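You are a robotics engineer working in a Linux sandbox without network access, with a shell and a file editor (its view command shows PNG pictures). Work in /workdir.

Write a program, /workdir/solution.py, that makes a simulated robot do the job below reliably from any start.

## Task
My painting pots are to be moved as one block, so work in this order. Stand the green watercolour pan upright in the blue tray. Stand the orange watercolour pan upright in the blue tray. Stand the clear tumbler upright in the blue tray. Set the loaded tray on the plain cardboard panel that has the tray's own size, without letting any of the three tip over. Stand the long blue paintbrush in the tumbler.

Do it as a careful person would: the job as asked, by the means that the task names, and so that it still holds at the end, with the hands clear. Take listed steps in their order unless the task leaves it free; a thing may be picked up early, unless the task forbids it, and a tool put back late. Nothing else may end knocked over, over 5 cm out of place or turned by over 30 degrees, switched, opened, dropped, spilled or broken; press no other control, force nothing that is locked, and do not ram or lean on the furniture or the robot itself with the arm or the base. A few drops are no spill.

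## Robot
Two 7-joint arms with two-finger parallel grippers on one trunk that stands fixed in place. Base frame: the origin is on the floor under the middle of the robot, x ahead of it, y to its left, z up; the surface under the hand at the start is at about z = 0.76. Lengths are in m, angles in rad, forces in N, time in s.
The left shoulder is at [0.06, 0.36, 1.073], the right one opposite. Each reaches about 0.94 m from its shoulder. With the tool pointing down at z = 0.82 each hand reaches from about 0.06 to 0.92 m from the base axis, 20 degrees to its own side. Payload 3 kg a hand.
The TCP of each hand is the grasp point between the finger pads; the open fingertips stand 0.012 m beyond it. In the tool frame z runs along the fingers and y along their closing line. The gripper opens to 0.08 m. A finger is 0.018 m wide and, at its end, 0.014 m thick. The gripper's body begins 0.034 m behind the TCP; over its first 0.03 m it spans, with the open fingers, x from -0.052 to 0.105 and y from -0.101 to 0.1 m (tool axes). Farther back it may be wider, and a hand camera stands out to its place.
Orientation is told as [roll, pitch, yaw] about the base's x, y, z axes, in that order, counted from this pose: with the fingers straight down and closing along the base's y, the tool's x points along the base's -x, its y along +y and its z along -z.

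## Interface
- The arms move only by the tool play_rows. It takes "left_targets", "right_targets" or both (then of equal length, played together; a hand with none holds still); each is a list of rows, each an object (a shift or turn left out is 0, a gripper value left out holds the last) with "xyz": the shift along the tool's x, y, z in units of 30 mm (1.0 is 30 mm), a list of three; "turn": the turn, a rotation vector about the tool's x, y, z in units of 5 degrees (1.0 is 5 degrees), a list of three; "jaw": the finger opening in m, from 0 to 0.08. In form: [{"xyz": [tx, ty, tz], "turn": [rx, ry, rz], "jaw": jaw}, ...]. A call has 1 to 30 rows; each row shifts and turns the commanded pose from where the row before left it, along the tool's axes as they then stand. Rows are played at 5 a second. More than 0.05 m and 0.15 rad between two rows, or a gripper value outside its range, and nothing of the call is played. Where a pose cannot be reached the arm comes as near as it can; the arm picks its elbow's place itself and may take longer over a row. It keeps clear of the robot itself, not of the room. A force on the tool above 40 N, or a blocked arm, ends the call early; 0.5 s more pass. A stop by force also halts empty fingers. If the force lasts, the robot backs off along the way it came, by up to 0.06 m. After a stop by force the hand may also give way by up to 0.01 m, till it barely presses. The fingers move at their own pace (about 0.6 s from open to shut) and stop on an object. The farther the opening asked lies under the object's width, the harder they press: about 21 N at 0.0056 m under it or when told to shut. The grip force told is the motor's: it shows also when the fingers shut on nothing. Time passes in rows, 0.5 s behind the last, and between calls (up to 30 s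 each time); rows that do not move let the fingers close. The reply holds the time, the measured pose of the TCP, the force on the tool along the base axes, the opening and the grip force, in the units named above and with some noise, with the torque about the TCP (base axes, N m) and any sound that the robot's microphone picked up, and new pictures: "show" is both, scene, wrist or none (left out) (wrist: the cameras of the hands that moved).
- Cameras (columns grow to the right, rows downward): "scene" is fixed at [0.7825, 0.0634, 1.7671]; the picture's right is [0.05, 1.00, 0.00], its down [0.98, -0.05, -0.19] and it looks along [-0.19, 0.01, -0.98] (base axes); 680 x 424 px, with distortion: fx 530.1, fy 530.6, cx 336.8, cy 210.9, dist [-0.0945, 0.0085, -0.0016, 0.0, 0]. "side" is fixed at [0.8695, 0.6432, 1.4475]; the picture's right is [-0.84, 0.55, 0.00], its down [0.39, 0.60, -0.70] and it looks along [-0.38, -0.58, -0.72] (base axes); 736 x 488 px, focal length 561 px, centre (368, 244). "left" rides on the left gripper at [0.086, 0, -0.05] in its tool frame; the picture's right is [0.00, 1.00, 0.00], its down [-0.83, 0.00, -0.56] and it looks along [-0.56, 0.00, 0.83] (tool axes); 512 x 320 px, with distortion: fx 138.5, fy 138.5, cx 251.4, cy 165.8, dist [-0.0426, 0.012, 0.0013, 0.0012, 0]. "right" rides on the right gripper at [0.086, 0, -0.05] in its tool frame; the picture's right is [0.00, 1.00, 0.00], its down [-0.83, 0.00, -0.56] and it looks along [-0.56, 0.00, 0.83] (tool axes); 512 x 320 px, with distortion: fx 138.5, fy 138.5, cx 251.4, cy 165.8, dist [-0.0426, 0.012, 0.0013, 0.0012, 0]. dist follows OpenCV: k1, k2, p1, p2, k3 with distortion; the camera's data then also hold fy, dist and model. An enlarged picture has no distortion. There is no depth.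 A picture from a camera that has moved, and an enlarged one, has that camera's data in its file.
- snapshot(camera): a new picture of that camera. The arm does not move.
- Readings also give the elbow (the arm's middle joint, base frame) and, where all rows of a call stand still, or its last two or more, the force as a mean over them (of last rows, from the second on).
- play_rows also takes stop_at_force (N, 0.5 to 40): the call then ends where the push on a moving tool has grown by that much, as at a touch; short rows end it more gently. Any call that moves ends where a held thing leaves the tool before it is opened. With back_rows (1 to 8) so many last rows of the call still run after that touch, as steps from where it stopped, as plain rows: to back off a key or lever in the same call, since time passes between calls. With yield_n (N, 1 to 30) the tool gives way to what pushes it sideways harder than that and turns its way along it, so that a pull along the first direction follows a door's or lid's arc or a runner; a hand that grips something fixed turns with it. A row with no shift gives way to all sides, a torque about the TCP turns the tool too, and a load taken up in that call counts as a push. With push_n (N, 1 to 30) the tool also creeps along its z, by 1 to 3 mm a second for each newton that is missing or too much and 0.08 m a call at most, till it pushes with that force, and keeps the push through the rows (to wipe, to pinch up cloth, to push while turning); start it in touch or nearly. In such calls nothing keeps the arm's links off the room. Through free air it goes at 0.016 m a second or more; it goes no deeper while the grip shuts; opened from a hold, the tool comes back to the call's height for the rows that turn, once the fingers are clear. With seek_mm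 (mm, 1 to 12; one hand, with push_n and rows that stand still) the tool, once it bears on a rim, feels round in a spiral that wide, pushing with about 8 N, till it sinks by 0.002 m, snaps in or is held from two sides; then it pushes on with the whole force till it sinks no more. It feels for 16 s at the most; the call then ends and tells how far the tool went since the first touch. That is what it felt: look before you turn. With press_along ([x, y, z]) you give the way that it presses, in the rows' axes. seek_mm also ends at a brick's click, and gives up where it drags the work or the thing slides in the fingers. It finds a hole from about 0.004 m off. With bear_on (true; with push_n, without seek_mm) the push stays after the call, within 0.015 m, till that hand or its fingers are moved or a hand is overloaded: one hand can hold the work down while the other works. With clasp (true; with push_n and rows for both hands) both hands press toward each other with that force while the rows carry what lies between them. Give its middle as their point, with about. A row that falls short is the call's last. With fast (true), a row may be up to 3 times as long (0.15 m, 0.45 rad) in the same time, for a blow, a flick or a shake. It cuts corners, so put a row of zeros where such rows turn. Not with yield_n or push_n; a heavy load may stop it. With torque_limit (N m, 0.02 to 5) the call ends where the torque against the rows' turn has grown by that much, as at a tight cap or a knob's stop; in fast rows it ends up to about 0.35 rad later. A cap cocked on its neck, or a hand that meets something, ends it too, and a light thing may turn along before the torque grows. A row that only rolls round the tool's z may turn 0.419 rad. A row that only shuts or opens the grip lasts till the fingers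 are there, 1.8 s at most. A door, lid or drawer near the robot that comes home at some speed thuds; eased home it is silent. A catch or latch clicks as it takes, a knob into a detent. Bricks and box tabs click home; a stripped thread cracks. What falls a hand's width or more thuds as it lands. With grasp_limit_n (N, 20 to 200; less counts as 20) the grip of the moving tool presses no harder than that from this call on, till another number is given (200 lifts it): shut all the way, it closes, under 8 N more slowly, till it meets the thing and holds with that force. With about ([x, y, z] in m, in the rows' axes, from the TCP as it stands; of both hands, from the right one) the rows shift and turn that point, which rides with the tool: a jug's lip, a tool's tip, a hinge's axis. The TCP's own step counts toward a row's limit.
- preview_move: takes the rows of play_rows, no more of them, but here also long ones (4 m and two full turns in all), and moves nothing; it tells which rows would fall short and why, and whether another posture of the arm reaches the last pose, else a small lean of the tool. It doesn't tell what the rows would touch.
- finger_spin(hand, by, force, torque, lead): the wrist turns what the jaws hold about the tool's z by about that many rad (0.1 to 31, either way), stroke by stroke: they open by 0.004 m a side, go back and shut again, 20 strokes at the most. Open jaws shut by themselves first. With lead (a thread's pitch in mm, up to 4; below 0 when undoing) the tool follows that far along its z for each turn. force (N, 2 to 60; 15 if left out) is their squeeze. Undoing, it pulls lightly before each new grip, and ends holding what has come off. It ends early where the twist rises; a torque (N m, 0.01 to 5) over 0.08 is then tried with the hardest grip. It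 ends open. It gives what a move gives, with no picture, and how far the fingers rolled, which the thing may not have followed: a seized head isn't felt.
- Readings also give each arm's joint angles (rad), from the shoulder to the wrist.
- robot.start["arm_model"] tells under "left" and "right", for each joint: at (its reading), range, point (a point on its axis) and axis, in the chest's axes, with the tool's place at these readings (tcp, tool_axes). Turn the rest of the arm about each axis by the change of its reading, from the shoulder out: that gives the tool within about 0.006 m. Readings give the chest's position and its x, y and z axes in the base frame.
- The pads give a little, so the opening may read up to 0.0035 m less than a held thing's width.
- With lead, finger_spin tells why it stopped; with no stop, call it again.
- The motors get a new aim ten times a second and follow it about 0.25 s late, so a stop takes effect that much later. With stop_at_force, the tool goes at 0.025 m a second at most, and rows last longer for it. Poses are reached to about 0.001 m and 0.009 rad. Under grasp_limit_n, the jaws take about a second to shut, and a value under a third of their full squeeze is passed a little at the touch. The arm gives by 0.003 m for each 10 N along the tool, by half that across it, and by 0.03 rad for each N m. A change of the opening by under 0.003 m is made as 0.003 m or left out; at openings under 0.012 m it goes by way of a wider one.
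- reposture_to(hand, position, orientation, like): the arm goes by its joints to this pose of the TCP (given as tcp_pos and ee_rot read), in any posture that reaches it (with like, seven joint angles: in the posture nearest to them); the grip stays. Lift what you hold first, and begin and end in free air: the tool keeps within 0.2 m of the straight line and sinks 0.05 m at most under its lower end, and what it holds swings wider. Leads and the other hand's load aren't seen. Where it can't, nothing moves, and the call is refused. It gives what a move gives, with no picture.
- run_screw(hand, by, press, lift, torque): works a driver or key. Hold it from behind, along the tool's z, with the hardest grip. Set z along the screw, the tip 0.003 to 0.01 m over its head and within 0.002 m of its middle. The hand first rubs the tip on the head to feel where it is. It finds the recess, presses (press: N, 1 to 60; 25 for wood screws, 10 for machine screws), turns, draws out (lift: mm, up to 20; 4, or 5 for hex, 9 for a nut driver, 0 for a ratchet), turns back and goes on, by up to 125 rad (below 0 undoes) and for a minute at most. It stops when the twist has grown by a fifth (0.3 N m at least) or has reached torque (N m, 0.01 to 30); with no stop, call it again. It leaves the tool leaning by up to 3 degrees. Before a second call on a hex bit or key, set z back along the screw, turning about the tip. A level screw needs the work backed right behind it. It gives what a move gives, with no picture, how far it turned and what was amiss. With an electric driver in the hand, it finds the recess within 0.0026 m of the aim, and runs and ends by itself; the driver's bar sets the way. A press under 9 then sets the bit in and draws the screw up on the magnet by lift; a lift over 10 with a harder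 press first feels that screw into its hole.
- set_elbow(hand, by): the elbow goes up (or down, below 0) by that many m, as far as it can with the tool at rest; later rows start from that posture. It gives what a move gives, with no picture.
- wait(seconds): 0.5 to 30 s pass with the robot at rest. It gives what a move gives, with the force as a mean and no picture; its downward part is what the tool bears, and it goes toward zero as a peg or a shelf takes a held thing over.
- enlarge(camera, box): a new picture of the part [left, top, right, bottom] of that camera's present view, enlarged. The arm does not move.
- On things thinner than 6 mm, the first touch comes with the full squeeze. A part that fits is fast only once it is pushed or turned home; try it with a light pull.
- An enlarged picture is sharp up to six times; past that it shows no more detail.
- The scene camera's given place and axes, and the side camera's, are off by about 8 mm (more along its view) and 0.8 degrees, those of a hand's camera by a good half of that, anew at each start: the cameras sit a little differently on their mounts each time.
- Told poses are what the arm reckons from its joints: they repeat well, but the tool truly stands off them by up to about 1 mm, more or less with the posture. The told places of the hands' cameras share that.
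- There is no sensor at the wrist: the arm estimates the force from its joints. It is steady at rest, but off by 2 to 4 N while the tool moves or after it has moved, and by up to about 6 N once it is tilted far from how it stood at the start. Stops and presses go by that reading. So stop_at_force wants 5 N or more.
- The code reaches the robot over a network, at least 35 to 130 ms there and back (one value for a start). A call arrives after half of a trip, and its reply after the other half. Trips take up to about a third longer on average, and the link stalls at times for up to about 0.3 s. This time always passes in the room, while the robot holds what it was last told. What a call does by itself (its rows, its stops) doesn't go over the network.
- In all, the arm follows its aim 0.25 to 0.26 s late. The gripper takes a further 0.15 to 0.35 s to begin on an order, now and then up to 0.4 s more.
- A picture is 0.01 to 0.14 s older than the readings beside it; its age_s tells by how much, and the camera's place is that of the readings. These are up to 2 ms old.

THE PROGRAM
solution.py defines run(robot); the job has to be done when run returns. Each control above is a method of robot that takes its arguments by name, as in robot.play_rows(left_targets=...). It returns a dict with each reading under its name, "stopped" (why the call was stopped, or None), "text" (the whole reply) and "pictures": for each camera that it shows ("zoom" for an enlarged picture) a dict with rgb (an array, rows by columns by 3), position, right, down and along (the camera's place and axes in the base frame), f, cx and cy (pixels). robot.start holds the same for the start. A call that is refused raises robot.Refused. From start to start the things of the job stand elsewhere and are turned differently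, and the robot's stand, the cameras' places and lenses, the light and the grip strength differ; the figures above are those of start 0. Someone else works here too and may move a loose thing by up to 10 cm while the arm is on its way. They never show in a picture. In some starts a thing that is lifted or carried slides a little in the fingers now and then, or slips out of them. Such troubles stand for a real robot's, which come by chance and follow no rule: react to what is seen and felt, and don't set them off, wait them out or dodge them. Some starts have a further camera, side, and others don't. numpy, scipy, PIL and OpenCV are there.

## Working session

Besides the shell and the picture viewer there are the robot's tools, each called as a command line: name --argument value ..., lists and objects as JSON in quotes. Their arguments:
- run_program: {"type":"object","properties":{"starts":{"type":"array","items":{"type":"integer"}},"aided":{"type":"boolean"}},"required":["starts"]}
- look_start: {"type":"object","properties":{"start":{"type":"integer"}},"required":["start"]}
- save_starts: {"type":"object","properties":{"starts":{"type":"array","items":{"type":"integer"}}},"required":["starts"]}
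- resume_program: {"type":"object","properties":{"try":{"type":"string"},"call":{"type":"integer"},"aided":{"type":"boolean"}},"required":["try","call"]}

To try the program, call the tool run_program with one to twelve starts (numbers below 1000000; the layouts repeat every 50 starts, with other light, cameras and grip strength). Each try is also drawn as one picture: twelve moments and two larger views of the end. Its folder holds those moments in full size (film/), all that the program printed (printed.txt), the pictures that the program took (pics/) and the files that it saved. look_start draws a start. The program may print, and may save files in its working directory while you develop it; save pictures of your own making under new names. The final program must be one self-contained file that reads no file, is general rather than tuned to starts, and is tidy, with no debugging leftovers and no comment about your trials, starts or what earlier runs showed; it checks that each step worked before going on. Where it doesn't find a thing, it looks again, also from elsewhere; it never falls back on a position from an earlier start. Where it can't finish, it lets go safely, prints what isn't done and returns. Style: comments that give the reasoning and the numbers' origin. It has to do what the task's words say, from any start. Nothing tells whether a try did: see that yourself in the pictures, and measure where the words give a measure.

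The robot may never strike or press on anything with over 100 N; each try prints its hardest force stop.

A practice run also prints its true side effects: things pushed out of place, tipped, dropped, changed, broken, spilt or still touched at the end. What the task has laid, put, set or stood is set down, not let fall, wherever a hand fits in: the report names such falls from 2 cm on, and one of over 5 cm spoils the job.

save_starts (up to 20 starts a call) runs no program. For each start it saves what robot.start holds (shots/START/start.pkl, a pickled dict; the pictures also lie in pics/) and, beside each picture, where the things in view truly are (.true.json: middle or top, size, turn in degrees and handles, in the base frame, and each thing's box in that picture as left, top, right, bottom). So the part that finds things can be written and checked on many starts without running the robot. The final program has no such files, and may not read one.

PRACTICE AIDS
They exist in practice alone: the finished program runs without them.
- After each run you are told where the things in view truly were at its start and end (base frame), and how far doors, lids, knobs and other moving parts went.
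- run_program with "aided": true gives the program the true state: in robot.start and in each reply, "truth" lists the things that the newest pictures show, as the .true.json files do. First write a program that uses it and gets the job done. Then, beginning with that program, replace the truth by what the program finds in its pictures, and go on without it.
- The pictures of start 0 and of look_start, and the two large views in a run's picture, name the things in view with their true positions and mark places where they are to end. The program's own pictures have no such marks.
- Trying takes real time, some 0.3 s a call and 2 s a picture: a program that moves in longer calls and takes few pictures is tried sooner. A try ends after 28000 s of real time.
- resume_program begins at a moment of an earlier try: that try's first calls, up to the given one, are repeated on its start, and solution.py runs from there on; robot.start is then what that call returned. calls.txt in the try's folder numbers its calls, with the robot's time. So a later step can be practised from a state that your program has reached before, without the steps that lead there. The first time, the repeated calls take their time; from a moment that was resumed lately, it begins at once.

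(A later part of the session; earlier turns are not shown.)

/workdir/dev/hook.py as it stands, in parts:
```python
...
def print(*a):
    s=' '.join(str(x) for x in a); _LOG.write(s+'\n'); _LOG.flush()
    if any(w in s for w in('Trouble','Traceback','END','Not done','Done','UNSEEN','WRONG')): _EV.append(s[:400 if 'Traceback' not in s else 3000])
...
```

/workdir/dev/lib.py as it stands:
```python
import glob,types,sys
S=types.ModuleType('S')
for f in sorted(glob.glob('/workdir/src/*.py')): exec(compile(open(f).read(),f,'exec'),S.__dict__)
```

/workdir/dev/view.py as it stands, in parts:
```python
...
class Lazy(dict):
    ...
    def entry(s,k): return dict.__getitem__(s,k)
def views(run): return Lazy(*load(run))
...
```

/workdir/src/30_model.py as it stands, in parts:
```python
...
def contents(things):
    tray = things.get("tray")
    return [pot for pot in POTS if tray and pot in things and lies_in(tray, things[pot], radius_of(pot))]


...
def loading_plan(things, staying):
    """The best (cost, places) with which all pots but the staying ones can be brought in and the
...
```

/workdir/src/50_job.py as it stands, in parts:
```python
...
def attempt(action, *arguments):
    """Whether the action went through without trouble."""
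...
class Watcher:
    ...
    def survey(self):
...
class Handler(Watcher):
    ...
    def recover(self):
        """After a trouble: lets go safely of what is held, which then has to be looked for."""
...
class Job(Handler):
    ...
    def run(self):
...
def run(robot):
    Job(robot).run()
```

```bash
cd /workdir; sed -n 1,300p src/50_job.py
```

```text
# ----------------------------------------------------------------------------------------------
# The job
# ----------------------------------------------------------------------------------------------

PARKED = {hand: Grip([0.38, 0.5 * SIDE[hand], 1.05], 0.0) for hand in HANDS}
FINE = (0.006, 0.003, 0.002, 0.002)    # how far a fit looks for edges when the pose is nearly known
NEAR, FAR = 0.015, 0.12                # how far off a thing is looked for: by my error, or if moved
MOVED = 0.005                          # a thing that is off by more than this calls for a new plan
MOST_TRIES = 8                         # at any one step
ON_PANEL = 0.008                       # the tray's corners may be that far off the panel's


def attempt(action, *arguments):
    """Whether the action went through without trouble."""
    try:
        action(*arguments)
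        return True
    except Trouble as trouble:
        print("Trouble:", trouble)
        return False


def survey_grips(hand):
    """Three views of that hand's half of the table, turned so as to tell the mounting errors apart."""
    return [Grip([x, y * SIDE[hand], z], yaw * SIDE[hand])
            for x, y, z, yaw in ((0.6, 0.28, 0.97, 1.0), (0.66, 0.22, 0.93, -0.4), (0.6, 0.16, 0.97, -1.8))]


def around(pose, reach):
    return [(middle - reach, middle + reach) for middle in pose.pos[:2]]


def displacement(name, before, after):
    """How far the outline of a thing has moved."""
    period = SHAPES[name].period
    turn = wrap(after.yaw - before.yaw, period) if period else 0.0
    return np.linalg.norm(after.pos - before.pos) + abs(turn) * 0.08


class Watcher:
    """Keeps track of where the things are, and takes the empty hands about to look."""

    def __init__(self, robot):
        self.things = {}         # the pose of each thing whose place is known
        self.last_seen = {}      # and the last pose of each that has to be looked for
        self.arms = Arms(robot)
        self.eyes = Eyes(self.arms, self.things)
        self.floor = grid(*WORK_AREA, TABLE_Z, 0.005)
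        self.bare = None         # which cells of that grid were seen as bare table
        self.clutter = np.empty((0, 3))

    def travel(self, hand, goal, jaw=None):
        """Brings an empty hand to a grip over the table, with the other hand out of the way."""
        self.park(*(other for other in HANDS if other != hand))
        self.fly(hand, goal, jaw)

    def park(self, *hands):
        for hand in hands:
            if self.arms.miss(hand, PARKED[hand]) > 0.03:
                self.fly(hand, PARKED[hand])

    def fly(self, hand, goal, jaw=None):
        height = max(TRAVEL_Z, cloud(self.things)[:, 2].max(initial=0) + 0.045)
        self.arms.go(hand, [self.arms.grip(hand).raised_to(height), goal.raised_to(height), goal], jaw=jaw)

    def survey(self):
        views = list(self.eyes.first.values())
        for hand in HANDS:
            for grip in survey_grips(hand):
                self.travel(hand, grip)
                views.append(self.eyes.snapshot(hand))
        agreeing = calibrate(views, self.eyes.mounts)
        # Of the some 2000 patches of grain that a hand's views share with others, most should agree.
        if min(agreeing[hand] for hand in HANDS) < 300:
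            raise Trouble("the cameras don't agree on the table's grain")
        for name in THINGS:
            best = NO_FIT
            for view in views[::-1]:
                if best.share < 0.9:
                    best = max(best, detect(view, SHAPES[name], TABLE_Z), key=share_of)
            if best.pose:
                self.things[name] = best.pose
        self.map_table(views)

    def map_table(self, views):
        """Table is bare where any view shows it so: the arms hide some of it from each."""
        def seen_through(points):
            clear = np.zeros(points.shape[:2], bool)
            for view in views:
                table, shown = view.sample(colour_map(view, "table"), points)
                clear |= shown & (table > 0.5) & (unit(view.pos - points)[..., 2] > 0.4)
            for name, pose in self.things.items():
                half = np.abs(SURFACES["tray" if name == "panel" else name][:, :2]).max(0)
                clear |= box_distance(pose.inverse()(points)[..., :2], half) < 0.006
            return cv2.morphologyEx(clear.astype(np.uint8), cv2.MORPH_OPEN, np.ones((3, 3), np.uint8))

        self.bare = seen_through(self.floor)
        top = cv2.fillConvexPoly(np.zeros_like(self.bare), cv2.convexHull(cv2.findNonZero(self.bare)), 1)
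        # What no view sees through at 0.02 m up counts as 0.03 m high, like the sanding block.
        tall = cv2.erode(top, np.ones((9, 9), np.uint8)) > (self.bare | seen_through(self.floor + 0.02 * UP))
        self.clutter = self.floor[tall] + 0.03 * UP

    def grounded(self, name, pose):
        """The thing upright at this place, on whatever lies there."""
        tray, panel = self.things.get("tray"), self.things.get("panel")
        z = TABLE_Z
        if name in POTS and tray and lies_in(tray, pose, radius_of(name)):
            z = tray.pos[2] + TRAY_FLOOR
        elif name != "panel" and panel and box_distance(panel.inverse()(pose.pos)[:2], TRAY_HALF) < 0:
            z += PANEL_HEIGHT
        return Pose.level([*pose.pos[:2], z], pose.yaw)

    def put(self, name, pose):
        self.things.update(after_move(self.things, name, pose))

    def note(self, name, pose):
        """Takes over a newly measured pose. If the tray has moved, what stands in it has gone along."""
        if name in self.things:
            period, yaw = SHAPES[name].period, self.things[name].yaw
            pose = Pose.level(pose.pos, yaw + (wrap(pose.yaw - yaw, period) if period else 0.0))
            if displacement(name, self.things[name], pose) > 0.002:
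                self.put(name, pose)
        self.things[name] = pose

    def sight(self, camera, name, pose, reach):
        """The thing's pose, if an enlarged picture shows it within `reach` of the given one."""
        shape, area = SHAPES[name], surroundings(name, pose, reach)
        if not self.eyes.sees(camera, area):
            return None
        view = self.eyes.zoom(camera, area)
        # Nearly the whole outline in its place is proof enough, even where glare has taken the colour.
        best = fit(view, shape, pose, FINE)
        if best.share < 0.85:
            if best.share < (0.5 if best.firm else 0.7) or not shape.has_colour(view, best.pose):
                best = NO_FIT
            best = max(best, detect(view, shape, pose.pos[2], around(pose, reach)), key=share_of)
        return best.pose and fit(view, shape, self.grounded(name, best.pose), FINE[1:]).pose

    def look(self, camera, name, pose=None, ignoring=0.0):
        """Looks for a thing where it should be, then as far around as someone may have moved it.
        Notes its pose, unless that has changed by less than `ignoring`. Returns whether it was seen."""
        pose = pose or self.things[name]
        found = self.sight(camera, name, pose, NEAR)
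        if found is None:
            found = self.sight(camera, name, pose, FAR)
            found = found and self.sight(camera, name, found, NEAR)
        if found and displacement(name, pose, found) >= ignoring:
            self.note(name, found)
        return found is not None

    def confirm(self, camera, *names):
        """Measures things that have to be in this camera's sight; one that isn't is searched for later."""
        for name in names:
            if not self.look(camera, name):
                self.lose(name)

    def lose(self, name):
        self.last_seen[name] = self.things.pop(name)
        raise Trouble(f"the {name} isn't where it should be")

    def check_neighbours(self, hand, name, spot):
        """Makes sure of whatever could be in the hand's way at that spot, had it been moved by 0.1 m.
        Seen from the side their places are rough, so only a clear change counts."""
        others = [other for other in ("tray", "brush") + POTS
                  if other != name and other not in contents(self.things)
                  and np.linalg.norm(self.things[other].pos[:2] - spot[:2])
                  < (0.26 if other == "tumbler" else 0.14 + SHAPES[other].size)]
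        view = self.eyes.snapshot(hand) if others else None
        for other in others:
            if fit(view, SHAPES[other], self.things[other], FINE).share < 0.6:
                self.look(hand, other, ignoring=0.012)

    def vantages(self, pose, offsets):
        """Takes a hand's camera over a place, each time from another side, with the TCP that far
        beyond the place. Yields the hand."""
        tried = []
        for offset in offsets:
            views = [Grip([*pose.pos[:2], TRAVEL_Z + 0.04] + about_z(yaw) @ [offset, 0, 0], yaw, tilt)
                     for tilt in (0.0, -0.4) for yaw in np.radians(np.arange(0, 360, 30))
                     if all(abs(wrap(yaw - other)) > 1.5 for other in tried)]
            options = [(effort + 0.2 * abs(grip.yaw - self.arms.grip(hand).yaw) + 5 * abs(grip.tilt), hand, grip)
                       for hand in HANDS for view in views for effort, grip in windings(hand, view)]
            if options:
                _, hand, grip = min(options, key=cost_of)
                self.travel(hand, grip)
                tried.append(grip.yaw)
                yield hand

    def inspect(self, name, pose):
        """Looks for a thing from above that place; against glare and whatever hides it, from two sides."""
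        return any(self.look(hand, name, pose) for hand in self.vantages(pose, (0.04, -0.01)))

    def examine(self, name):
        if not self.inspect(name, self.things[name]):
            self.lose(name)

    def overviews(self):
        """Ever more pictures of the table: first the fixed cameras', in enlarged parts, then the hands'."""
        self.park(*HANDS)
        for camera, y in itertools.product(self.eyes.fixed, (-0.15, 0.15, -0.42, 0.42)):
            area = grid((0.42, 0.85), (y - 0.2, y + 0.21), TABLE_Z + 0.04, 0.05).reshape(-1, 3)
            if self.eyes.sees(camera, area):
                yield self.eyes.zoom(camera, area)
        for hand, y, x in itertools.product(HANDS, (0.07, 0.28, 0.49), (0.54, 0.7)):
            self.travel(hand, Grip([x, y * SIDE[hand], 0.95], 0.0))
            yield self.eyes.snapshot(hand)

    def search(self, name):
        """Looks where the thing was last, then all over the table."""
        if name in self.last_seen and self.inspect(name, self.last_seen.pop(name)):
            return
        for view in self.overviews():
            pose = detect(view, SHAPES[name], TABLE_Z).pose
            if pose and self.inspect(name, pose):
                return
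        raise Trouble(f"the {name} is nowhere to be seen")


class Hold:
    """A thing in a hand. `pose` is its pose in the tool's frame, `origin` where it was taken."""

    def __init__(self, name, hand, pick, origin):
        self.name, self.hand, self.pick, self.origin = name, hand, pick, origin
        self.pose = pick.pose.inverse() @ origin
        self.looks = None    # how the hand's camera saw it at first; only changes from that count
        self.loose = False

    def grip_for(self, goal, yaw):
        return Grip.nearest(goal @ self.pose.inverse(), yaw)


class Handler(Watcher):
    """Takes, carries and sets down one thing at a time."""

    def __init__(self, robot):
        super().__init__(robot)
        self.holding = None
        self.trying, self.failed = [], []    # grips that are being tried, and those that went wrong
        self.doubts = collections.Counter()  # how often a held thing couldn't be made out

    def choose(self, name, ways):
        """The best of the transfers that isn't like one that went wrong."""
        def cost(way):
            return way.cost + 3 * sum(np.linalg.norm(grip.pos - bad.pos) < 0.015 and abs(grip.yaw - bad.yaw) < 0.4
                                      for bad in self.failed for grip in (way.pick, way.place))

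        if not ways:
            raise Trouble(f"no hand can move the {name} from where it is")
        return min(ways, key=cost)

    def take(self, name, goals):
        """Picks a way to bring a thing to one of `goals()`, grasps it and lifts it. Returns that way."""
        for _ in range(5):
            planned = dict(self.things)
            way = self.choose(name, transfers(name, self.things, goals()))
            hand, self.trying = way.hand, [way.pick]
            self.travel(hand, way.pick.raised_to(TRAVEL_Z + 0.02 * (name == "tumbler")), opening_for(name, self.things))
            self.confirm(hand, name)
            self.check_neighbours(hand, name, way.pick.pos)
            if any(displacement(each, planned[each], self.things[each]) > MOVED for each in planned):
                continue
            pick = Grip.nearest(self.things[name] @ planned[name].inverse() @ way.pick.pose, way.pick.yaw)
            if not self.arms.can_follow(hand, [pick, *route(pick, way.place, way.goal)]):
                self.failed += [way.pick, way.place]
                continue
            # The fingertips halt above the thing for a last look, as it may be moved till the end.
            top = self.things[name](SURFACES[name])[:, 2].max()
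            self.arms.go(hand, [pick.raised_to(top + 0.03)], STEADY, touch=TOUCH_N, within=0.001)
            seen = self.sight(hand, name, self.things[name], NEAR)
            if seen is None or displacement(name, self.things[name], seen) > MOVED:
                self.failed += [way.pick] * (seen is None)
                continue
            self.arms.go(hand, [pick], GENTLE, touch=TOUCH_N, within=0.0015)
            self.holding = Hold(name, hand, pick, self.things[name])
            self.arms.set_jaw(hand, 0.0)
            if not self.in_fingers():
                raise Trouble(f"the fingers missed the {name}")
            self.check_hold()
            self.follow([pick.shifted(carry_lift(name) * UP)], GENTLE)
            return way
        raise Trouble(f"the {name} keeps moving or can't be reached")

    def in_fingers(self):
        least, most = jaws(self.holding.name)[2]
        return least < self.arms.gap(self.holding.hand) < most

    def follow_hand(self):
        self.put(self.holding.name, self.arms.tool(self.holding.hand) @ self.holding.pose)

    def slipped(self, how):
        self.holding.loose = True
        self.trying = []    # that's no fault of the grip
        raise Trouble(f"the {self.holding.name} has {how}")

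    def check_hold(self):
        """Makes sure that the thing still is in the fingers. Returns whether it has slid a little,
        which is noted; a thing that has slid far has to be set down and taken anew."""
        self.follow_hand()
        if not self.in_fingers():
            self.slipped("left the fingers")
```

```bash
cd /workdir; sed -n 300,580p src/50_job.py; cat dev/hook.py
```

```text
            self.slipped("left the fingers")
        return self.check_brush() if self.holding.name == "brush" else self.check_outline()

    def check_outline(self):
        hold, tool = self.holding, self.arms.tool(self.holding.hand)
        shape = SHAPES[hold.name]
        view = self.eyes.zoom(hold.hand, surroundings(hold.name, self.things[hold.name], NEAR))
        if unit(view.pos - self.things[hold.name](shape.level * UP))[2] < 0.15:
            return False    # an outline seen edge-on tells nothing
        pivoting = [0, 0, 0, *tool.axes[:, 1]]
        if hold.looks is None:
            seen = fit(view, shape, self.things[hold.name], (0.004, 0.002, 0.002), [*np.eye(6)[:3], pivoting], tool.pos)
            hold.looks = seen._replace(pose=tool.inverse() @ seen.pose)
            return False

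        def refit(sink, turn, reaches):
            """Between flat pads a thing can only sink and turn about the closing line."""
            guess = (tool @ Pose([0, 0, 0], about_y(turn)) @ hold.looks.pose).shifted(-sink * UP)
            return fit(view, shape, guess, reaches, [np.eye(6)[2], pivoting], tool.pos)

        best = refit(0, 0, FINE[1:])
        if best.share < 0.85 * hold.looks.share:
            # Half an outline fits many poses, so another one has to explain clearly more.
            other = max((refit(sink, turn, FINE) for sink in (0, 0.006, 0.012) for turn in (-0.15, 0, 0.15)),
                        key=share_of)
            best = other if other.share > best.share + 0.18 else best
        if best.share < 0.4 * hold.looks.share or hold.looks.share < 0.5:
            # If it keeps being out of sight while the fingers feel it, the light is to blame.
            self.doubts[hold.name] += 1
            if self.doubts[hold.name] <= 2 and hold.looks.share >= 0.5:
                self.slipped("slid out of sight")
            return False
        slide = tool.inverse() @ best.pose @ hold.looks.pose.inverse()
        sunk, turned = np.linalg.norm(slide.pos), slide.tilt
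        # With nothing sliding, the fit wanders by up to 3 mm and 2 degrees.
        if sunk < 0.004 and turned < 0.06:
            return False
        hold.pose, hold.looks = slide @ hold.pose, hold.looks._replace(pose=slide @ hold.looks.pose)
        self.follow_hand()
        if sunk > 0.007 or turned > 0.2:
            self.slipped("slid far")
        return True

    def check_brush(self):
        """Sliding down and dipping its tail both move the ferrule's border toward the fingers."""
        hold, shape = self.holding, SHAPES["brush"]
        if hold.pose.axes[0, 0] < 0:
            return False    # with its tail toward the camera it is only being turned on the table
        brush = self.things["brush"]
        view = self.eyes.zoom(hold.hand, brush(shape.on_axis(shape.ferrule + np.array([-0.03, 0.03]))))
        offset, sharpness = shape.border(view, brush)
        if hold.looks is None:
            # It still lies on the table, so this tells where along it the fingers are.
            hold.looks = sharpness > shape.contrast and abs(offset) < 0.01
            if hold.looks:
                hold.pose = hold.pose @ Pose.level([offset, 0, 0], 0)
        elif hold.looks and abs(offset) > 0.0075:
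            # That may be a turn by 13 degrees, which would take the tip to the tumbler's rim.
            self.slipped("slid")
        return False

    def follow(self, way, pace):
        """Carries the held thing through these grips. Returns whether it has slid a little."""
        try:
            self.arms.go(self.holding.hand, way, pace, within=0.001)
        finally:
            slid = self.check_hold()
        return slid

    def way_to(self, end):
        hold = self.holding
        start = self.arms.grip(hold.hand)
        if hold.name != "brush":
            start = Grip(start.pos, start.yaw, end.tilt)    # sets it level again if it has slid
        return carrying_way(hold.name, self.things, self.clutter, hold.pose, start, end)

    def carry(self, goal, yaw):
        """Brings the held thing over its goal. The hold is checked just short of whatever it passes
        over, since a thing that has slid down would sweep that along too lightly to be felt. The loaded
        tray goes slowly, and is checked every 0.2 m as well."""
        tray = self.holding.name == "tray"
        for _ in range(20):
            end = self.holding.grip_for(goal, yaw)
            self.trying = [end]
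            way, over = self.way_to(end)
            halts = [k for k in range(4, len(way) - 3) if (over[k] and not over[k - 1]) or (tray and k == 14)]
            leg = way[:min(halts, default=None)]
            if not self.follow(leg, GENTLE if tray else STEADY) and not halts:
                return
        self.slipped("kept sliding")

    def set_down(self, goal, yaw):
        """Lowers the held thing till it touches or is there, lets go and backs off."""
        name, hand = self.holding.name, self.holding.hand
        place = self.holding.grip_for(goal, yaw)
        self.arms.go(hand, [place.at_height(self.arms.tool(hand).pos[2])], GENTLE, within=0.001)
        # A false stop, by the force reading's drift, in the first part is made up by the second.
        self.arms.move(hand, [place.shifted(0.008 * UP)], GENTLE, touch=TOUCH_N)
        if self.in_fingers():
            self.arms.move(hand, [place], CREEPING, touch=TOUCH_N)
        self.follow_hand()
        if not self.in_fingers():
            self.slipped("left the fingers")
        if self.arms.tool(hand).pos[2] > place.pos[2] + 0.007:
            raise Trouble(f"the {name} met something on its way down")
        self.release()

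    def release(self):
        name, hand = self.holding.name, self.holding.hand
        self.put(name, self.grounded(name, self.things[name]))
        self.arms.set_jaw(hand, opening_for(name, self.things))
        self.holding, self.trying = None, []
        self.arms.go(hand, [self.arms.grip(hand).raised_to(TRAVEL_Z + 0.03)], STEADY)

    def put_back(self):
        """Sets the held thing down by touch where it was taken; a loose one right here if there's room."""
        hold, arms = self.holding, self.arms
        here = self.grounded(hold.name, self.things[hold.name])
        end = hold.grip_for(here, arms.grip(hold.hand).yaw)
        if not (hold.loose and hold.name != "brush" and has_room(hold.name, self.things, self.clutter, here, end)):
            end = hold.grip_for(hold.origin, hold.pick.yaw)
        if displacement(hold.name, here, end.pose @ hold.pose) > 0.01:
            # It may hang lower than it was seen to.
            arms.move(hold.hand, [grip.shifted(0.012 * UP) for grip in self.way_to(end)[0]], GENTLE)
        if self.in_fingers():
            arms.move(hold.hand, [end], GENTLE, touch=TOUCH_N)
        self.follow_hand()

    def recover(self):
        """After a trouble: lets go safely of what is held, which then has to be looked for."""
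        self.failed += self.trying
        self.trying = []
        if self.holding:
            name = self.holding.name
            if self.in_fingers():
                attempt(self.put_back)
            attempt(self.release)
            for each in with_load(name, self.things):
                self.last_seen[each] = self.things.pop(each)


class Job(Handler):
    def load(self):
        """Stands the next pot in the tray, in the place that the best plan for all of them gives it.
        Pots that have come to stand in the way of the others are placed anew."""
        inside = contents(self.things)
        for count in range(min(len(inside), len(POTS) - 1), -1, -1):
            for staying in itertools.combinations(inside, count):
                slots = loading_plan(self.things, staying)[1]
                if slots:
                    pot = next(pot for pot in POTS if pot not in staying)
                    return self.stand_pot(pot, slots[pot])
        return self.relocate("tray", lambda things: loading_plan(things, inside)[0])

    def stand_pot(self, pot, slot):
        if not contents(self.things):
            self.examine("tray")
        way = self.take(pot, lambda: [slot_pose(self.things["tray"], slot)])
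        goal = self.carry_to_target(way, "tray")
        self.set_down(goal, way.place.yaw)
        self.confirm(way.hand, "tray", pot)

    def carry_to_target(self, way, target, offset=np.zeros(3)):
        """Carries the held thing over its goal, or that far off, and measures the thing that it is to
        stand in from there. Returns the goal as it then is."""
        goal = way.goal
        for _ in range(4):
            before = self.things[target]
            self.carry(goal.shifted(offset), way.place.yaw)
            self.confirm(way.hand, target)
            goal = self.things[target] @ before.inverse() @ goal
            if displacement(target, before, self.things[target]) < MOVED:
                return goal
        raise Trouble(f"the {target} doesn't stay in one place")

    def check_panel(self):
        """Under the tray the panel shows only where it sticks out; if it doesn't, it is still there."""
        panel = self.things["panel"]
        if box_distance(panel.inverse()(self.things["tray"](SURFACES["tray"]))[:, :2], TRAY_HALF).min() > 0.01:
            return self.examine("panel")
        for hand in self.vantages(panel, (0.04, 0.04, 0.04)):
            view = self.eyes.zoom(hand, surroundings("panel", panel, 0.06))
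            found = detect_covered(view, SHAPES["panel"], panel).pose
            if found and displacement("panel", panel, found) > ON_PANEL:
                return self.note("panel", found)

    def move_tray(self):
        self.check_panel()
        if not transfers("tray", self.things, panel_goals(self.things["panel"])):
            return self.load()
        way = self.take("tray", lambda: panel_goals(self.things["panel"]))
        self.carry(way.goal, way.place.yaw)
        self.set_down(way.goal, way.place.yaw)
        self.confirm(way.hand, "tray", *POTS)
        self.check_panel()

    def stand_brush(self):
        def cost(things):
            return least_cost(transfers("brush", things, brush_goals(things["tumbler"])))

        if cost(self.things) == np.inf:
            return self.relocate("brush", cost)
        way = self.take("brush", lambda: brush_goals(self.things["tumbler"]))
        hand, (short, over, inside) = way.hand, brush_approach(way.goal)
        place = self.holding.grip_for(self.carry_to_target(way, "tumbler", short), way.place.yaw)
        self.follow([place.shifted(over)], STEADY)
        stopped = self.arms.move(hand, [place.shifted(inside), place], GENTLE, touch=TOUCH_N)
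        self.follow_hand()
        if stopped and self.arms.miss(hand, place) > 0.012:
            self.arms.move(hand, [place.shifted(inside), place.shifted(over)], GENTLE)
            self.follow_hand()
            raise Trouble("the brush met something on its way into the tumbler")
        self.arms.set_jaw(hand, 0.04)
        self.holding, self.trying = None, []
        self.arms.go(hand, [place.backed(0.08)], STEADY)
        self.confirm_standing(hand, place.yaw + np.pi)
        self.confirm(hand, "tumbler")

    def confirm_standing(self, camera, direction):
        """Looks for the brush where it is if it leans in the tumbler, about that way."""
        shape, tumbler = SHAPES["brush"], self.things["tumbler"]
        poses = [standing_brush(tumbler, direction + turn, *BRUSH_AT_REST) for turn in np.radians(np.arange(-90, 91, 4))]
        view = self.eyes.zoom(camera, np.vstack([pose(shape.on_axis([-0.05, 0.06])) for pose in poses]))
        best = max((fit(view, shape, pose, FINE[1:], np.eye(6)[[2, 5]], tumbler.pos) for pose in poses), key=share_of)
        if best.share < 0.45:
            self.put("brush", self.grounded("brush", self.things["brush"]))
            self.lose("brush")
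        self.put("brush", best.pose)

    def relocate(self, name, cost_after):
        """Sets a thing on a free spot of the table: of the first few from which the job can go on, the best."""
        totals = ((total, spot) for spot in free_spots(name, self.things, self.floor, self.bare)[:80]
                  if (total := least_cost(transfers(name, self.things, [spot]))) < np.inf
                  and (total := total + cost_after(after_move(self.things, name, spot))) < np.inf)
        _, goal = min(itertools.islice(totals, 8), key=cost_of, default=(np.inf, None))
        if goal is None:
            raise Trouble(f"there's no spot for the {name} from which the job can go on")
        way = self.take(name, lambda: [goal])
        self.carry(way.goal, way.place.yaw)
        self.set_down(way.goal, way.place.yaw)
        self.confirm(way.hand, *with_load(name, self.things))

    def open_steps(self):
        """The steps that aren't done, in their order, each as (what it is, how to do it)."""
        things = self.things
        steps = [("surveying the table", self.survey)] if self.bare is None else []
        steps += [(f"finding the {name}", functools.partial(self.search, name))
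                  for name in ("panel", "tray") + POTS + ("brush",) if name not in things]
        steps += [(f"standing the {pot} in the tray", self.load) for pot in POTS if pot not in contents(things)]
        if not {"tray", "panel"} <= things.keys() or displacement(
                "tray", panel_goals(things["panel"])[0], things["tray"]) > ON_PANEL:
            steps.append(("setting the tray on the panel", self.move_tray))
        if "brush" not in things or not is_standing(things["brush"]):
            steps.append(("standing the brush in the tumbler", self.stand_brush))
        return steps

    def run(self):
        tries = collections.Counter()
        while steps := self.open_steps():
            step, action = steps[0]
            tries[step] += 1
            if tries[step] > MOST_TRIES:
                break
            print("Now", step)
            if not attempt(action):
                self.recover()
                if step.startswith("finding"):
                    tries[step] += 3
        attempt(self.park, *HANDS)
        print("Not done: " + ", ".join(step for step, _ in steps) if steps else "Done.")


def run(robot):
    Job(robot).run()


# ---- DEV HOOK ----
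import pickle, traceback, time, builtins
_LOG=open('dev.txt','w'); _EV=[]
def print(*a):
    s=' '.join(str(x) for x in a); _LOG.write(s+'\n'); _LOG.flush()
    if any(w in s for w in('Trouble','Traceback','END','Not done','Done','UNSEEN','WRONG')): _EV.append(s[:400 if 'Traceback' not in s else 3000])
TN={'green watercolour pan':'green pan','orange watercolour pan':'orange pan','tumbler':'tumbler','parts tray':'tray','cardboard panel':'panel','art brush':'brush'}
class Spy:
    def __init__(s,robot):
        s._r=robot; s.start=robot.start; s.Refused=robot.Refused; s.log=[]; s.n=0; s.truth={}; s.job=None; s.last=dict(robot.start); s.sights=[]; s.truth_n=-1
        s.take(robot.start)
        for c,p in robot.start['pictures'].items(): s.log.append((0,c,p,dict(s.truth),{k:v for k,v in s.last.items() if k not in('pictures','truth','text')},{}))
    def take(s,rep):
        for t in rep.get('truth') or []:
            if t['name'] in TN and 'centre' in t:
                n=TN[t['name']]; o=s.truth.get(n); s.truth[n]=t
                h=s.job.holding if s.job else None
                if h and h.name==n:
                    s.truth_n=s.n
                    tool=s.job.arms.tool(h.hand); loc=tool.inverse()(np.array(t['centre']))*1000
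                    print(f"      [{s.n}] held {n}: centre in tool {np.round(loc,1)} yaw {t['yaw']} tilt {t['tilt']} z {t['foot_top_z']}")
                elif o and (np.linalg.norm(np.subtract(o['centre'],t['centre']))>0.0025 or abs(o['tilt']-t['tilt'])>2):
                    if not(h and h.name=='tray' and n in POTS and t['tilt']<3):
                        print(f"      [{s.n}] truth {n}: {o['centre']} {o['yaw']} -> {t['centre']} {t['yaw']} tilt {t['tilt']}")
    def __getattr__(s,name):
        f=getattr(s._r,name)
        def g(**kw):
            s.n+=1
            inj=name=='play_rows' and inject(s,kw)
            rep=f(**kw)
            if inj: rep['stopped']='injected'
            s.last.update(rep)
            if s.job: s.job.arms.reading.update({k:v for k,v in rep.items()})
            if name=='preview_move' and 'every row' not in rep['text']: print(f"      [{s.n}] preview:",rep['text'][:200])
            if rep.get('stopped'): print(f"      [{s.n}] t={rep.get('clock')} STOPPED:",rep['stopped'],{k:v for k,v in rep.items() if k.endswith(('tcp_pos','_force','gap')) and k[:4]==list(kw)[0][:4]})
            for line in rep['text'].split('\n'):
                if any(w in line for w in('sound','thud','click','heard')): print(f"      [{s.n}] SOUND",line[:150])
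            if rep.get('pictures'): s.take(rep)
            for c,p in (rep.get('pictures') or {}).items():
                s.log.append((s.n,kw.get('camera',c),p,dict(s.truth),{k:v for k,v in s.last.items() if k not in('pictures','truth','text')},dict(things={k:(v.pos,v.axes) for k,v in s.job.things.items()},holding=s.job.holding and (s.job.holding.name,s.job.holding.hand,s.job.holding.pose.pos,s.job.holding.pose.axes))))
            return rep
        return g
import random
DROPS={}
def inject(spy,kw):
    job=spy.job; h=job and job.holding
    if not h or h.name not in DROPS or 'stop_at_force' in kw or 'tray' not in job.things: return False
    rows=kw.get(h.hand+'_targets')
    if not rows or len(rows)<5: return False
    tool=job.arms.tool(h.hand); start=tool.pos.copy()
    for k,r in enumerate(rows):
        tool=tool@Pose(np.array(r['xyz'])*0.03,Rotation.from_rotvec(np.radians(5)*np.array(r['turn'])).as_matrix())
        d=box_distance(job.things['panel' if h.name=='tray' else 'tray'].inverse()(tool.pos)[:2],TRAY_HALF)
        if d<DROPS[h.name] and np.linalg.norm(tool.pos[:2]-start[:2])>0.01:
            k=max(k-1,0); rows[k]['jaw']=min(job.arms.gap(h.hand)+0.007,0.08); del rows[k+5:]
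            while len(rows)<k+5: rows.append({})
            rows[k+4]={'jaw':0.0}
            print(f'Trouble INJECT {h.name} at {DROPS.pop(h.name):.3f}'); return True
    return False
def _err(job,name):
    t=job.arms.robot.truth.get(name); p=job.things.get(name)
    if not t or p is None: return ''
    per=SHAPES[name].period
    return f"err {np.round((p.pos[:2]-t['centre'][:2])*1000,1)}"+(f" {np.degrees(wrap(p.yaw-np.radians(t['yaw']),per)):.1f}deg" if per else '')
def _wrap(name,fmt):
    f=getattr(Job,name)
    def g(self,*a,**k):
        r=f(self,*a,**k)
        print(f"   [{self.arms.robot.n}] t={self.arms.reading['clock']} {name}",fmt(self,r,*a,**k)); return r
    setattr(Job,name,g)
_wrap('look',lambda j,r,c,n,*a,**k:f"{c} {n} {r} {_err(j,n) if r else ''}")
_wrap('survey',lambda j,r:{n:_err(j,n) for n in j.things})
_wrap('take',lambda j,r,n,*a:f"{n} {r.hand} cost {r.cost:.1f} yaw {r.pick.yaw:.2f},{r.pick.tilt:.2f}->{r.place.yaw:.2f},{r.place.tilt:.2f} gap {j.arms.gap(r.hand)}")
_wrap('follow',lambda j,r,*a,**k:f"slid={r} at {np.round(j.arms.tool(j.holding.hand).pos,3)} gap {j.arms.gap(j.holding.hand)}")
_wrap('release',lambda j,r,*a,**k:'')
_wrap('relocate',lambda j,r,n,*a,**k:n)
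_wrap('confirm_standing',lambda j,r,*a,**k:np.round(j.things['brush'].pos,3))
_ch=Job.check_hold
def check_hold(self):
    r=_ch(self)
    spy=self.arms.robot; n=self.holding.name; t=spy.truth.get(n)
    if r: print('Trouble (small slide noted)',n)
    if t and spy.truth_n==spy.n:
        mid={'tumbler':0.0425,'tray':0.015,'brush':0.005}.get(n,0.009)
        d=self.things[n](mid*UP)-t['centre']; dt=abs(np.degrees(self.things[n].tilt)-t['tilt'])
        if np.linalg.norm(d)>0.004 or dt>4.5: print(f"      [{spy.n}] UNSEEN SLIDE {n} {np.round(-d*1000,1)} tilt {dt:.0f}")
    return r
Job.check_hold=check_hold
_sight=Job.sight
def tpose(job,name):
    t=job.arms.robot.truth.get(name)
    if not t or t['tilt']>6: return None
    return Pose.level(np.array(t['centre'])-{'tumbler':0.0425,'tray':0.015,'brush':0.005,'panel':0.0015}.get(name,0.009)*UP,np.radians(t['yaw']))
def sight(self,camera,name,pose,reach,*a,**k):
    spy=self.arms.robot; n0=spy.n
    r=_sight(self,camera,name,pose,reach,*a,**k)
    if spy.n==n0: return r
    spy.sights.append((spy.n,name,pose.pos,pose.axes,reach))
    t=tpose(self,name)
    if t is None: return r
    if r is None and np.abs(t.pos-pose.pos)[:2].max()<reach and not(name=='panel' and 'tray' in self.things and np.linalg.norm(self.things['tray'].pos-t.pos)<0.01):
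        print(f"      [{spy.n}] MISS {name} reach {reach}")
    elif r is not None and displacement(name,t,r)>0.006:
        print(f"      [{spy.n}] WRONG {name} by {displacement(name,t,r):.4f}")
    return r
Job.sight=sight
def run(robot):
    spy=Spy(robot); job=Job(spy); spy.job=job; t=time.process_time()
    try: EXPERIMENT(job) if 'EXPERIMENT' in globals() else job.run()
    except Exception: print(traceback.format_exc())
    finally:
        pickle.dump((spy.log,job.eyes.mounts),open('log.pkl','wb')); pickle.dump(spy.sights,open('sights.pkl','wb'))
        print('END calls',spy.n,'pics',len(spy.log),'clock',job.arms.reading['clock'],'cpu',round(time.process_time()-t))
        builtins.print('\n'.join(e if len(e)>400 else e[:110] for e in _EV[-6:]))
```

```bash
cd /workdir; sed -n '/\[85\]/,/\[101\]/p' runs/021_start150/dev.txt | cut -c1-400; sed -n 84,100p runs/021_start150/calls.txt | cut -c1-200; cat dev/view.py; python dev/view.py 2 021_start150:93,95
```

```text
   [85] t=167.8 look left tumbler True err [-0.  -0.2]
      [93] held tumbler: centre in tool [ 6.1  0.2 21.5] yaw -17.0 tilt 0 z [0.76, 0.845]
      [94] t=177.9 STOPPED: stopped in row 5 (left hand): the force on the tool passed its limit at 40 N (the readings are from after the stop); the commanded pose is now the measured one {'left_tcp_pos': [0.7648, -0.0349, 0.8562], 'left_wrist_force': [-1.4, 0.2, -2.1], 'left_finger_gap': 0.0644, 'left_grip_force': 0.0}
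      [95] held tumbler: centre in tool [15.8 -0.2 51.9] yaw -23.0 tilt 0 z [0.76, 0.845]
      [95] UNSEEN SLIDE tumbler [  0.1  -0.2 -30.7] tilt 0
Trouble: the left hand didn't get where it was sent (stopped in row 5 (left hand): the force on the tool passed its limit at 40 N (the readings are from after the stop); the commanded pose is now the measured one)
      [96] t=179.1 STOPPED: stopped in row 2 (left hand): the force on the tool changed by as much as was asked; the commanded pose now lies on the row's line, as far along as the tool got {'left_tcp_pos': [0.7648, -0.0346, 0.8557], 'left_wrist_force': [-1.4, 0.2, -1.6], 'left_finger_gap': 0.0628, 'left_grip_force': 33.3}
   [98] t=182.6 release 
Now finding the tumbler
   [101] t=194.4 look right tumbler True err [-0.  -0.1]
84 167.8 s play_rows
85 167.9 s enlarge
86 168.0 s snapshot
87 168.1 s preview_move
88 170.5 s play_rows
89 171.3 s play_rows
90 171.4 s enlarge
91 173.9 s play_rows
92 176.4 s play_rows
93 176.5 s enlarge
94 177.9 s play_rows
95 178.0 s enlarge
96 179.1 s play_rows
97 181.0 s play_rows
98 182.6 s play_rows
99 187.8 s play_rows
100 194.4 s play_rows
import sys,pickle,glob; sys.path.insert(0,'/workdir/dev')
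from lib import S; from mont import mont; import numpy as np, cv2
from scipy.spatial.transform import Rotation
np.set_printoptions(precision=2,suppress=True,linewidth=160)
def load(run):
    d=glob.glob(f'/workdir/runs/{run}')[0]
    return pickle.load(open(d+'/log.pkl','rb'))
MID={'tumbler':0.0425,'tray':0.015,'brush':0.005,'panel':0.0015}
def truth_pose(t,name):
    return S.Pose.level(np.array(t['centre'])-[0,0,MID.get(name,0.009)],np.radians(t['yaw']))
def tool_of(e,hand):
    r=e[4]; return S.Pose(r[hand+'_tcp_pos'],Rotation.from_euler('xyz',r[hand+'_ee_rot']).as_matrix()@S.TOOL_DOWN)
class Lazy(dict):
    def __init__(s,log,m): super().__init__({e[0] if e[0] else e[1]:e for e in log}); s.m=m
    def __getitem__(s,k):
        e=dict.__getitem__(s,k); v=S.View(e[2],e[1],s.m[e[1]],{})
        v.solids=S.solids({n:S.Pose(*p) for n,p in e[5].get('things',{}).items()})
        if e[1] in S.HANDS: v.solids['hand']=(tool_of(e,e[1]),S.HAND_BODY[:2]+S.finger_boxes(e[4][e[1]+'_finger_gap']))
        return v,e
    def entry(s,k): return dict.__getitem__(s,k)
def views(run): return Lazy(*load(run))
def draw(v,poses,scale=1,col=(0,255,0)):
    im=np.ascontiguousarray(v.rgb[...,::-1].astype(np.uint8))
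    for n,p in poses.items():
        for u in v.project(p(S.SHAPES[n].outline(p.inverse()(v.pos))[0])):
            if abs(u).max()<2000: cv2.circle(im,(int(round(u[0])),int(round(u[1]))),0,col,-1)
    return im
def draw_edges(v,name,pose,label='',reach=0.002):
    im=draw(v,{}); E=S.trace_edges(v,S.SHAPES[name],pose,reach)
    miss=np.abs(np.sum((pose(E.outline)-E.found)*E.across,-1))<np.maximum(0.0011,0.8*E.pixel)
    for u,w,c,s,m in zip(v.project(E.found),v.project(pose(E.outline)),E.clear,E.shown,miss):
        if not c: u=w
        if abs(u).max()<2000: cv2.circle(im,(int(round(u[0])),int(round(u[1]))),1,(0,255,0) if c and m else (0,255,255) if c else (255,0,255) if s else (255,80,0),-1)
    cv2.putText(im,label,(4,14),0,0.5,(255,255,0),1); return im
if __name__=='__main__':
    ims=[]; cache={}
    for a in sys.argv[2:]:
        run,ks=a.split(':'); V=cache.setdefault(run,views(run))
        keys=[]
        for k in ks.split(','):
            keys+=list(range(int(k.split('-')[0]),int(k.split('-')[1])+1)) if '-' in k else [int(k) if k.isdigit() else k]
        for k in keys:
            if k not in V: continue
            v,e=V[k]
            im=draw(v,{n:S.Pose(*p) for n,p in e[5].get('things',{}).items()})
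            cv2.putText(im,f'{run[-7:]}:{k} {v.camera}',(4,14),0,0.5,(255,255,0),1); ims.append(im)
    mont(ims,int(sys.argv[1]),512)
```

View /workdir/dev/v.png

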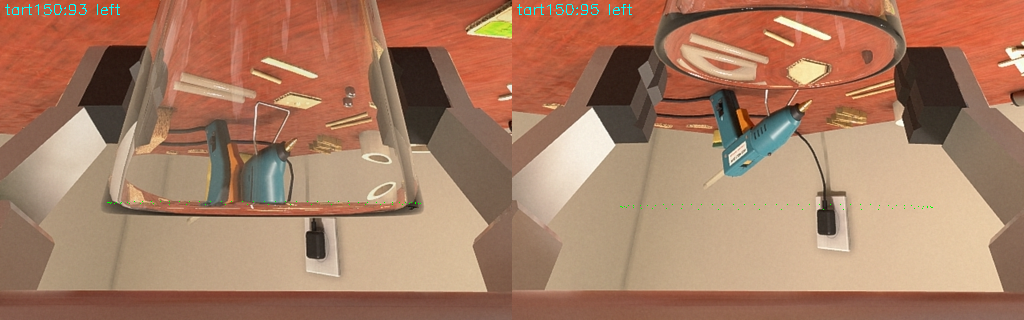

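```bash
cd /workdir; ls runs/021_start150 runs/021_start150/film; cat runs/021_start150/printed.txt | head -30; python - <<'E'
import sys; sys.path.insert(0,'dev')
from view import *
V=views('021_start150')
for k in (85,86,90,93,95):
    e=V.entry(k); print(k,{a:b for a,b in e[4].items() if a.startswith('left')})
    print({n:(t['centre'],t['yaw']) for n,t in e[3].items()})
E
grep -l "passed its limit" runs/0{18,19,21}*/dev.txt; grep -h "passed its limit" runs/0{1,2}*/dev.txt | cut -c1-100,230-420
```

```text
runs/021_start150:
calls.txt
dev.txt
film
film.png
log.pkl
pics
printed.txt
sights.pkl
solution.py

runs/021_start150/film:
00_0s.png
01_22s.png
02_64s.png
03_85s.png
04_108s.png
05_134s.png
06_150s.png
07_188s.png
08_220s.png
09_261s.png
10_296s.png
11_345s.png
Trouble: the orange pan has left the fingers
      [95] UNSEEN SLIDE tumbler [  0.1  -0.2 -30.7] tilt 0
Trouble: the left hand didn't get where it was sent (stopped in row 5 (left hand): the force on the tool passe
Done.
END calls 194 pics 82 clock 344.7 cpu 74
85 {'left_tcp_pos': [0.7633, -0.0348, 0.92], 'left_ee_rot': [0.003, -0.3, -0.834], 'left_wrist_force': [-0.8, 0.7, 0.8], 'left_moment': [-0.22, 0.32, -0.16], 'left_finger_gap': 0.08, 'left_grip_force': 0.1, 'left_joint angles': [0.169, 0.915, 0.48, 1.25, -0.372, 0.78, -0.178], 'left_elbow': [0.344, 0.2729, 1.2082], "left joints allow a turn about the tool's z of": [3.665, -2.618], 'left_mean force': [-1.22, 0.0, 0.58]}
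{'green pan': ([0.668, 0.102, 0.773], -84.0), 'orange pan': ([0.71, 0.119, 0.773], -149.0), 'tumbler': ([0.765, -0.034, 0.802], -17.0), 'tray': ([0.714, 0.1, 0.775], -6.0), 'brush': ([0.577, 0.16, 0.765], 80.0), 'panel': ([0.624, -0.259, 0.761], 46.0)}
86 {'left_tcp_pos': [0.7633, -0.0348, 0.92], 'left_ee_rot': [0.003, -0.3, -0.834], 'left_wrist_force': [-0.8, 0.7, 0.8], 'left_moment': [-0.22, 0.32, -0.16], 'left_finger_gap': 0.08, 'left_grip_force': 0.1, 'left_joint angles': [0.169, 0.915, 0.48, 1.25, -0.372, 0.78, -0.178], 'left_elbow': [0.344, 0.2729, 1.2082], "left joints allow a turn about the tool's z of": [3.665, -2.618], 'left_mean force': [-1.22, 0.0, 0.58]}
{'green pan': ([0.668, 0.102, 0.773], -84.0), 'orange pan': ([0.71, 0.119, 0.773], -149.0), 'tumbler': ([0.765, -0.034, 0.802], -17.0), 'tray': ([0.714, 0.1, 0.775], -6.0), 'brush': ([0.577, 0.16, 0.765], 80.0), 'panel': ([0.624, -0.259, 0.761], 46.0)}
90 {'left_tcp_pos': [0.7656, -0.0345, 0.8749], 'left_ee_rot': [-0.003, -0.304, -0.845], 'left_wrist_force': [-2.0, 0.4, -0.1], 'left_moment': [-0.11, 0.26, 0.04], 'left_finger_gap': 0.08, 'left_grip_force': 0.1, 'left_joint angles': [0.18, 0.991, 0.463, 1.23, -0.38, 0.723, -0.197], 'left_elbow': [0.3533, 0.2691, 1.184], "left joints allow a turn about the tool's z of": [3.665, -2.618], 'left_mean force': [-1.22, 0.0, 0.58]}
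{'green pan': ([0.668, 0.102, 0.773], -84.0), 'orange pan': ([0.71, 0.119, 0.773], -149.0), 'tumbler': ([0.765, -0.034, 0.802], -17.0), 'tray': ([0.714, 0.1, 0.775], -6.0), 'brush': ([0.577, 0.16, 0.765], 80.0), 'panel': ([0.624, -0.259, 0.761], 46.0)}
93 {'left_tcp_pos': [0.7646, -0.0338, 0.8253], 'left_ee_rot': [0.0, -0.295, -0.834], 'left_wrist_force': [0.0, 0.2, 0.0], 'left_moment': [-0.08, 0.28, -0.12], 'left_finger_gap': 0.0628, 'left_grip_force': 33.8, 'left_joint angles': [0.206, 1.072, 0.426, 1.204, -0.394, 0.667, -0.183], 'left_elbow': [0.36, 0.262, 1.158], "left joints allow a turn about the tool's z of": [3.665, -2.618], 'left_mean force': [-0.12, 0.44, -0.03]}
{'green pan': ([0.668, 0.102, 0.773], -84.0), 'orange pan': ([0.71, 0.119, 0.773], -149.0), 'tumbler': ([0.765, -0.034, 0.803], -17.0), 'tray': ([0.714, 0.1, 0.775], -6.0), 'brush': ([0.577, 0.16, 0.765], 80.0), 'panel': ([0.624, -0.259, 0.761], 46.0)}
95 {'left_tcp_pos': [0.7648, -0.0349, 0.8562], 'left_ee_rot': [0.005, -0.299, -0.834], 'left_wrist_force': [-1.4, 0.2, -2.1], 'left_moment': [-0.25, 0.05, -0.18], 'left_finger_gap': 0.0644, 'left_grip_force': 0.0, 'left_joint angles': [0.199, 1.014, 0.436, 1.227, -0.386, 0.696, -0.18], 'left_elbow': [0.3551, 0.2649, 1.1763], "left joints allow a turn about the tool's z of": [3.665, -2.618], 'left_mean force': [-0.12, 0.44, -0.03]}
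{'green pan': ([0.668, 0.102, 0.773], -84.0), 'orange pan': ([0.71, 0.119, 0.773], -149.0), 'tumbler': ([0.765, -0.035, 0.802], -23.0), 'tray': ([0.714, 0.1, 0.775], -6.0), 'brush': ([0.577, 0.16, 0.765], 80.0), 'panel': ([0.624, -0.259, 0.761], 46.0)}
runs/021_start150/dev.txt
      [24] t=79.9 STOPPED: stopped in row 1 (left hand): the force on the tool passed its limit at 4 'left_wrist_force': [-1.3, 0.5, -0.7], 'left_finger_gap': 0.0422, 'left_grip_force': 32.4}
      [94] t=177.9 STOPPED: stopped in row 5 (left hand): the force on the tool passed its limit at ], 'left_wrist_force': [-1.4, 0.2, -2.1], 'left_finger_gap': 0.0644, 'left_grip_force': 0.0}
Trouble: the left hand didn't get where it was sent (stopped in row 5 (left hand): the force on the 
```

```bash
cd /workdir; grep -l "passed its limit" runs/*/dev.txt; for f in $(grep -l "passed its limit" runs/0[01]*/dev.txt); do grep -B8 -A6 "passed its limit" $f | cut -c1-200 | head -30; done; grep -c "leaves\|left the tool\|has left" runs/02*/dev.txt; grep -h STOPPED runs/0{18,19,21}*/dev.txt | sed 's/.*STOPPED: stopped in row [0-9]* ([a-z]* hand)//' | cut -c1-70 | sort | uniq -c
```

```text
runs/015_start65/dev.txt
runs/021_start150/dev.txt
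agreeing {'left': 1986, 'right': 1981, 'scene': 1153, 'side': 614}
   [14] t=29.6 survey {'green pan': 'err [ 0.9 -0.8]', 'orange pan': 'err [ 0.7 -0.5]', 'tumbler': 'err [-0.9 -0.7]', 'tray': 'err [ 0.8 -3.1] -0.5deg', 'panel': 'err [-0.2  0.5] -0.4deg', 'brush': 'e
   [17] t=69.0 look left tray True err [ 0.9 -0.3] -0.1deg
   [19] t=72.3 look left green pan True err [ 0.4 -0.2]
      [24] t=79.9 STOPPED: stopped in row 1 (left hand): the force on the tool passed its limit at 40 N (the readings are from after the stop); the commanded pose is now the measured one {'left_tcp_po
      [25] held green pan: centre in tool [0.4 0.  9.7] yaw -95.0 tilt 0 z [0.76, 0.778]
      [27] held green pan: centre in tool [-0.2 -0.4  9.8] yaw -95.0 tilt 1 z [0.798, 0.817]
   [27] t=81.5 follow slid=False at [0.6   0.419 0.817] gap 0.0422
   [27] t=81.5 take green pan left cost 1.7 yaw 0.42,0.00->0.42,0.00 gap 0.0422
      [30] held green pan: centre in tool [0.1 0.5 9.1] yaw -95.0 tilt 1 z [0.798, 0.817]
   [30] t=87.2 follow slid=False at [0.694 0.054 0.817] gap 0.0422
runs/020_start156/dev.txt:0
runs/020_start158/dev.txt:0
runs/020_start160/dev.txt:0
runs/020_start163/dev.txt:0
runs/020_start165/dev.txt:0
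runs/020_start167/dev.txt:0
runs/021_start125/dev.txt:0
runs/021_start150/dev.txt:2
runs/021_start157/dev.txt:0
runs/021_start159/dev.txt:0
runs/021_start161/dev.txt:0
runs/021_start162/dev.txt:0
runs/021_start164/dev.txt:0
runs/021_start166/dev.txt:0
runs/021_start168/dev.txt:0
runs/021_start169/dev.txt:0
runs/021_start170/dev.txt:0
runs/021_start171/dev.txt:0
     31 : the force on the tool changed by as much as was asked; the commanded
      1 : the force on the tool passed its limit at 40 N (the readings are fro
      7 : the held thing left the tool; the commanded pose is now the measured
```

```bash
cd /workdir; cat dev/build.sh; ls dev; cat dev/x_panel.py; cat dev/verdict.py
```

```text
#!/bin/bash
cd /workdir
cat src/*.py > solution.py
[ "$1" = final ] || cat dev/hook.py >> solution.py
[ -n "$2" ] && cat dev/$2.py >> solution.py
python3 -c "import ast;ast.parse(open('/workdir/solution.py').read())" && wc solution.py
base.py
build.sh
colstats.py
ctx.sh
data.py
e1.py
e2.py
e3.py
e4.py
hook.py
layout.py
lib.py
m0.png
m1.png
m2.png
m3.png
m4.png
mont.py
src_v1
summ.py
t1.py
t10.py
t11.py
t12.py
t13.py
t14.py
t15.py
t16.py
t17.py
t18.py
t19.py
t2.py
t20.py
t21.py
t22.pkl
t22.py
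t23.py
t24.py
t3.py
t4.py
t5.py
t6.pkl
t6.py
t6_old.pkl
t7.py
t8.py
t9.py
v.png
v1.png
verdict.py
view.py
x_drop.py
x_panel.py
def EXPERIMENT(job):
    random.seed(time.time()); job.survey(); spy=job.arms.robot; out=[]
    job.examine('panel'); true=job.things['panel']
    for r in (0.0,0.013,0.02,0.03,0.055):
        a=random.uniform(0,6.28); turn=random.uniform(-0.15,0.15)*(r>0.015)
        fake=Pose.level(true.pos+r*np.array([np.cos(a),np.sin(a),0]),true.yaw+turn)
        job.things['panel']=true
        try:
            if not transfers('tray',job.things,panel_goals(fake)): out.append('no way'); continue
            way=job.take('tray',lambda:panel_goals(fake)); job.carry(way.goal,way.place.yaw); job.set_down(way.goal,way.place.yaw); job.confirm(way.hand,'tray')
            job.things['panel']=fake; n=spy.n; job.check_panel()
            out.append(f"{r*1000:.0f}:{displacement('panel',tpose(job,'panel'),job.things['panel'])*1000:.0f}@{spy.n}")
        except Trouble as t: out.append(str(t)); job.recover(); break
    print('END',*out)
# last truth of each run vs. the goal, and the events
import sys,glob,os; sys.path.insert(0,'/workdir/dev')
from view import *
for d in sorted(glob.glob('/workdir/runs/'+sys.argv[1])):
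    log,m=load(os.path.basename(d)); T=log[-1][3]
    off=S.displacement('tray',S.panel_goals(truth_pose(T['panel'],'panel'))[0],truth_pose(T['tray'],'tray'))
    ev=[l.strip().replace('Trouble: the ','').replace('Trouble ','')[:45] for l in open(d+'/dev.txt') if l.startswith(('Trouble','Not done','Traceback')) or 'WRONG' in l]
    print(d[-3:],'off %.0f'%(off*1000),'tilts',[T[p]['tilt'] for p in S.POTS+('brush',)],'; '.join(ev))
```

```bash
cd /workdir; cat > dev/x_reloc.py <<'E'
def EXPERIMENT(job):
    random.seed(time.time()); job.survey()
    kind=int(abs(job.arms.reading['right_joint angles'][0])*1e3+job.things['tray'].pos[0]*1e3)%4
    print('END kind',kind)
    def step(f,*a):
        if not attempt(f,*a): job.recover()
    rs=lambda: np.array([random.uniform(-0.042,0.042),random.uniform(-0.02,0.02)])
    if kind==0:
        step(job.relocate,'tray',lambda things: loading_plan(things,[])[0])
    elif kind==1:
        step(job.stand_pot,'green pan',rs())
    elif kind==2:
        step(job.stand_pot,'green pan',np.array([-0.03,0])); step(job.stand_pot,'orange pan',np.array([0.03,0.01]))
    else:
        step(job.load); step(job.load)
        step(job.relocate,'tray',lambda things: loading_plan(things,contents(things))[0])
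    job.run()
E
dev/build.sh dev x_reloc
```

```text
 1934 11859 98659 solution.py
```

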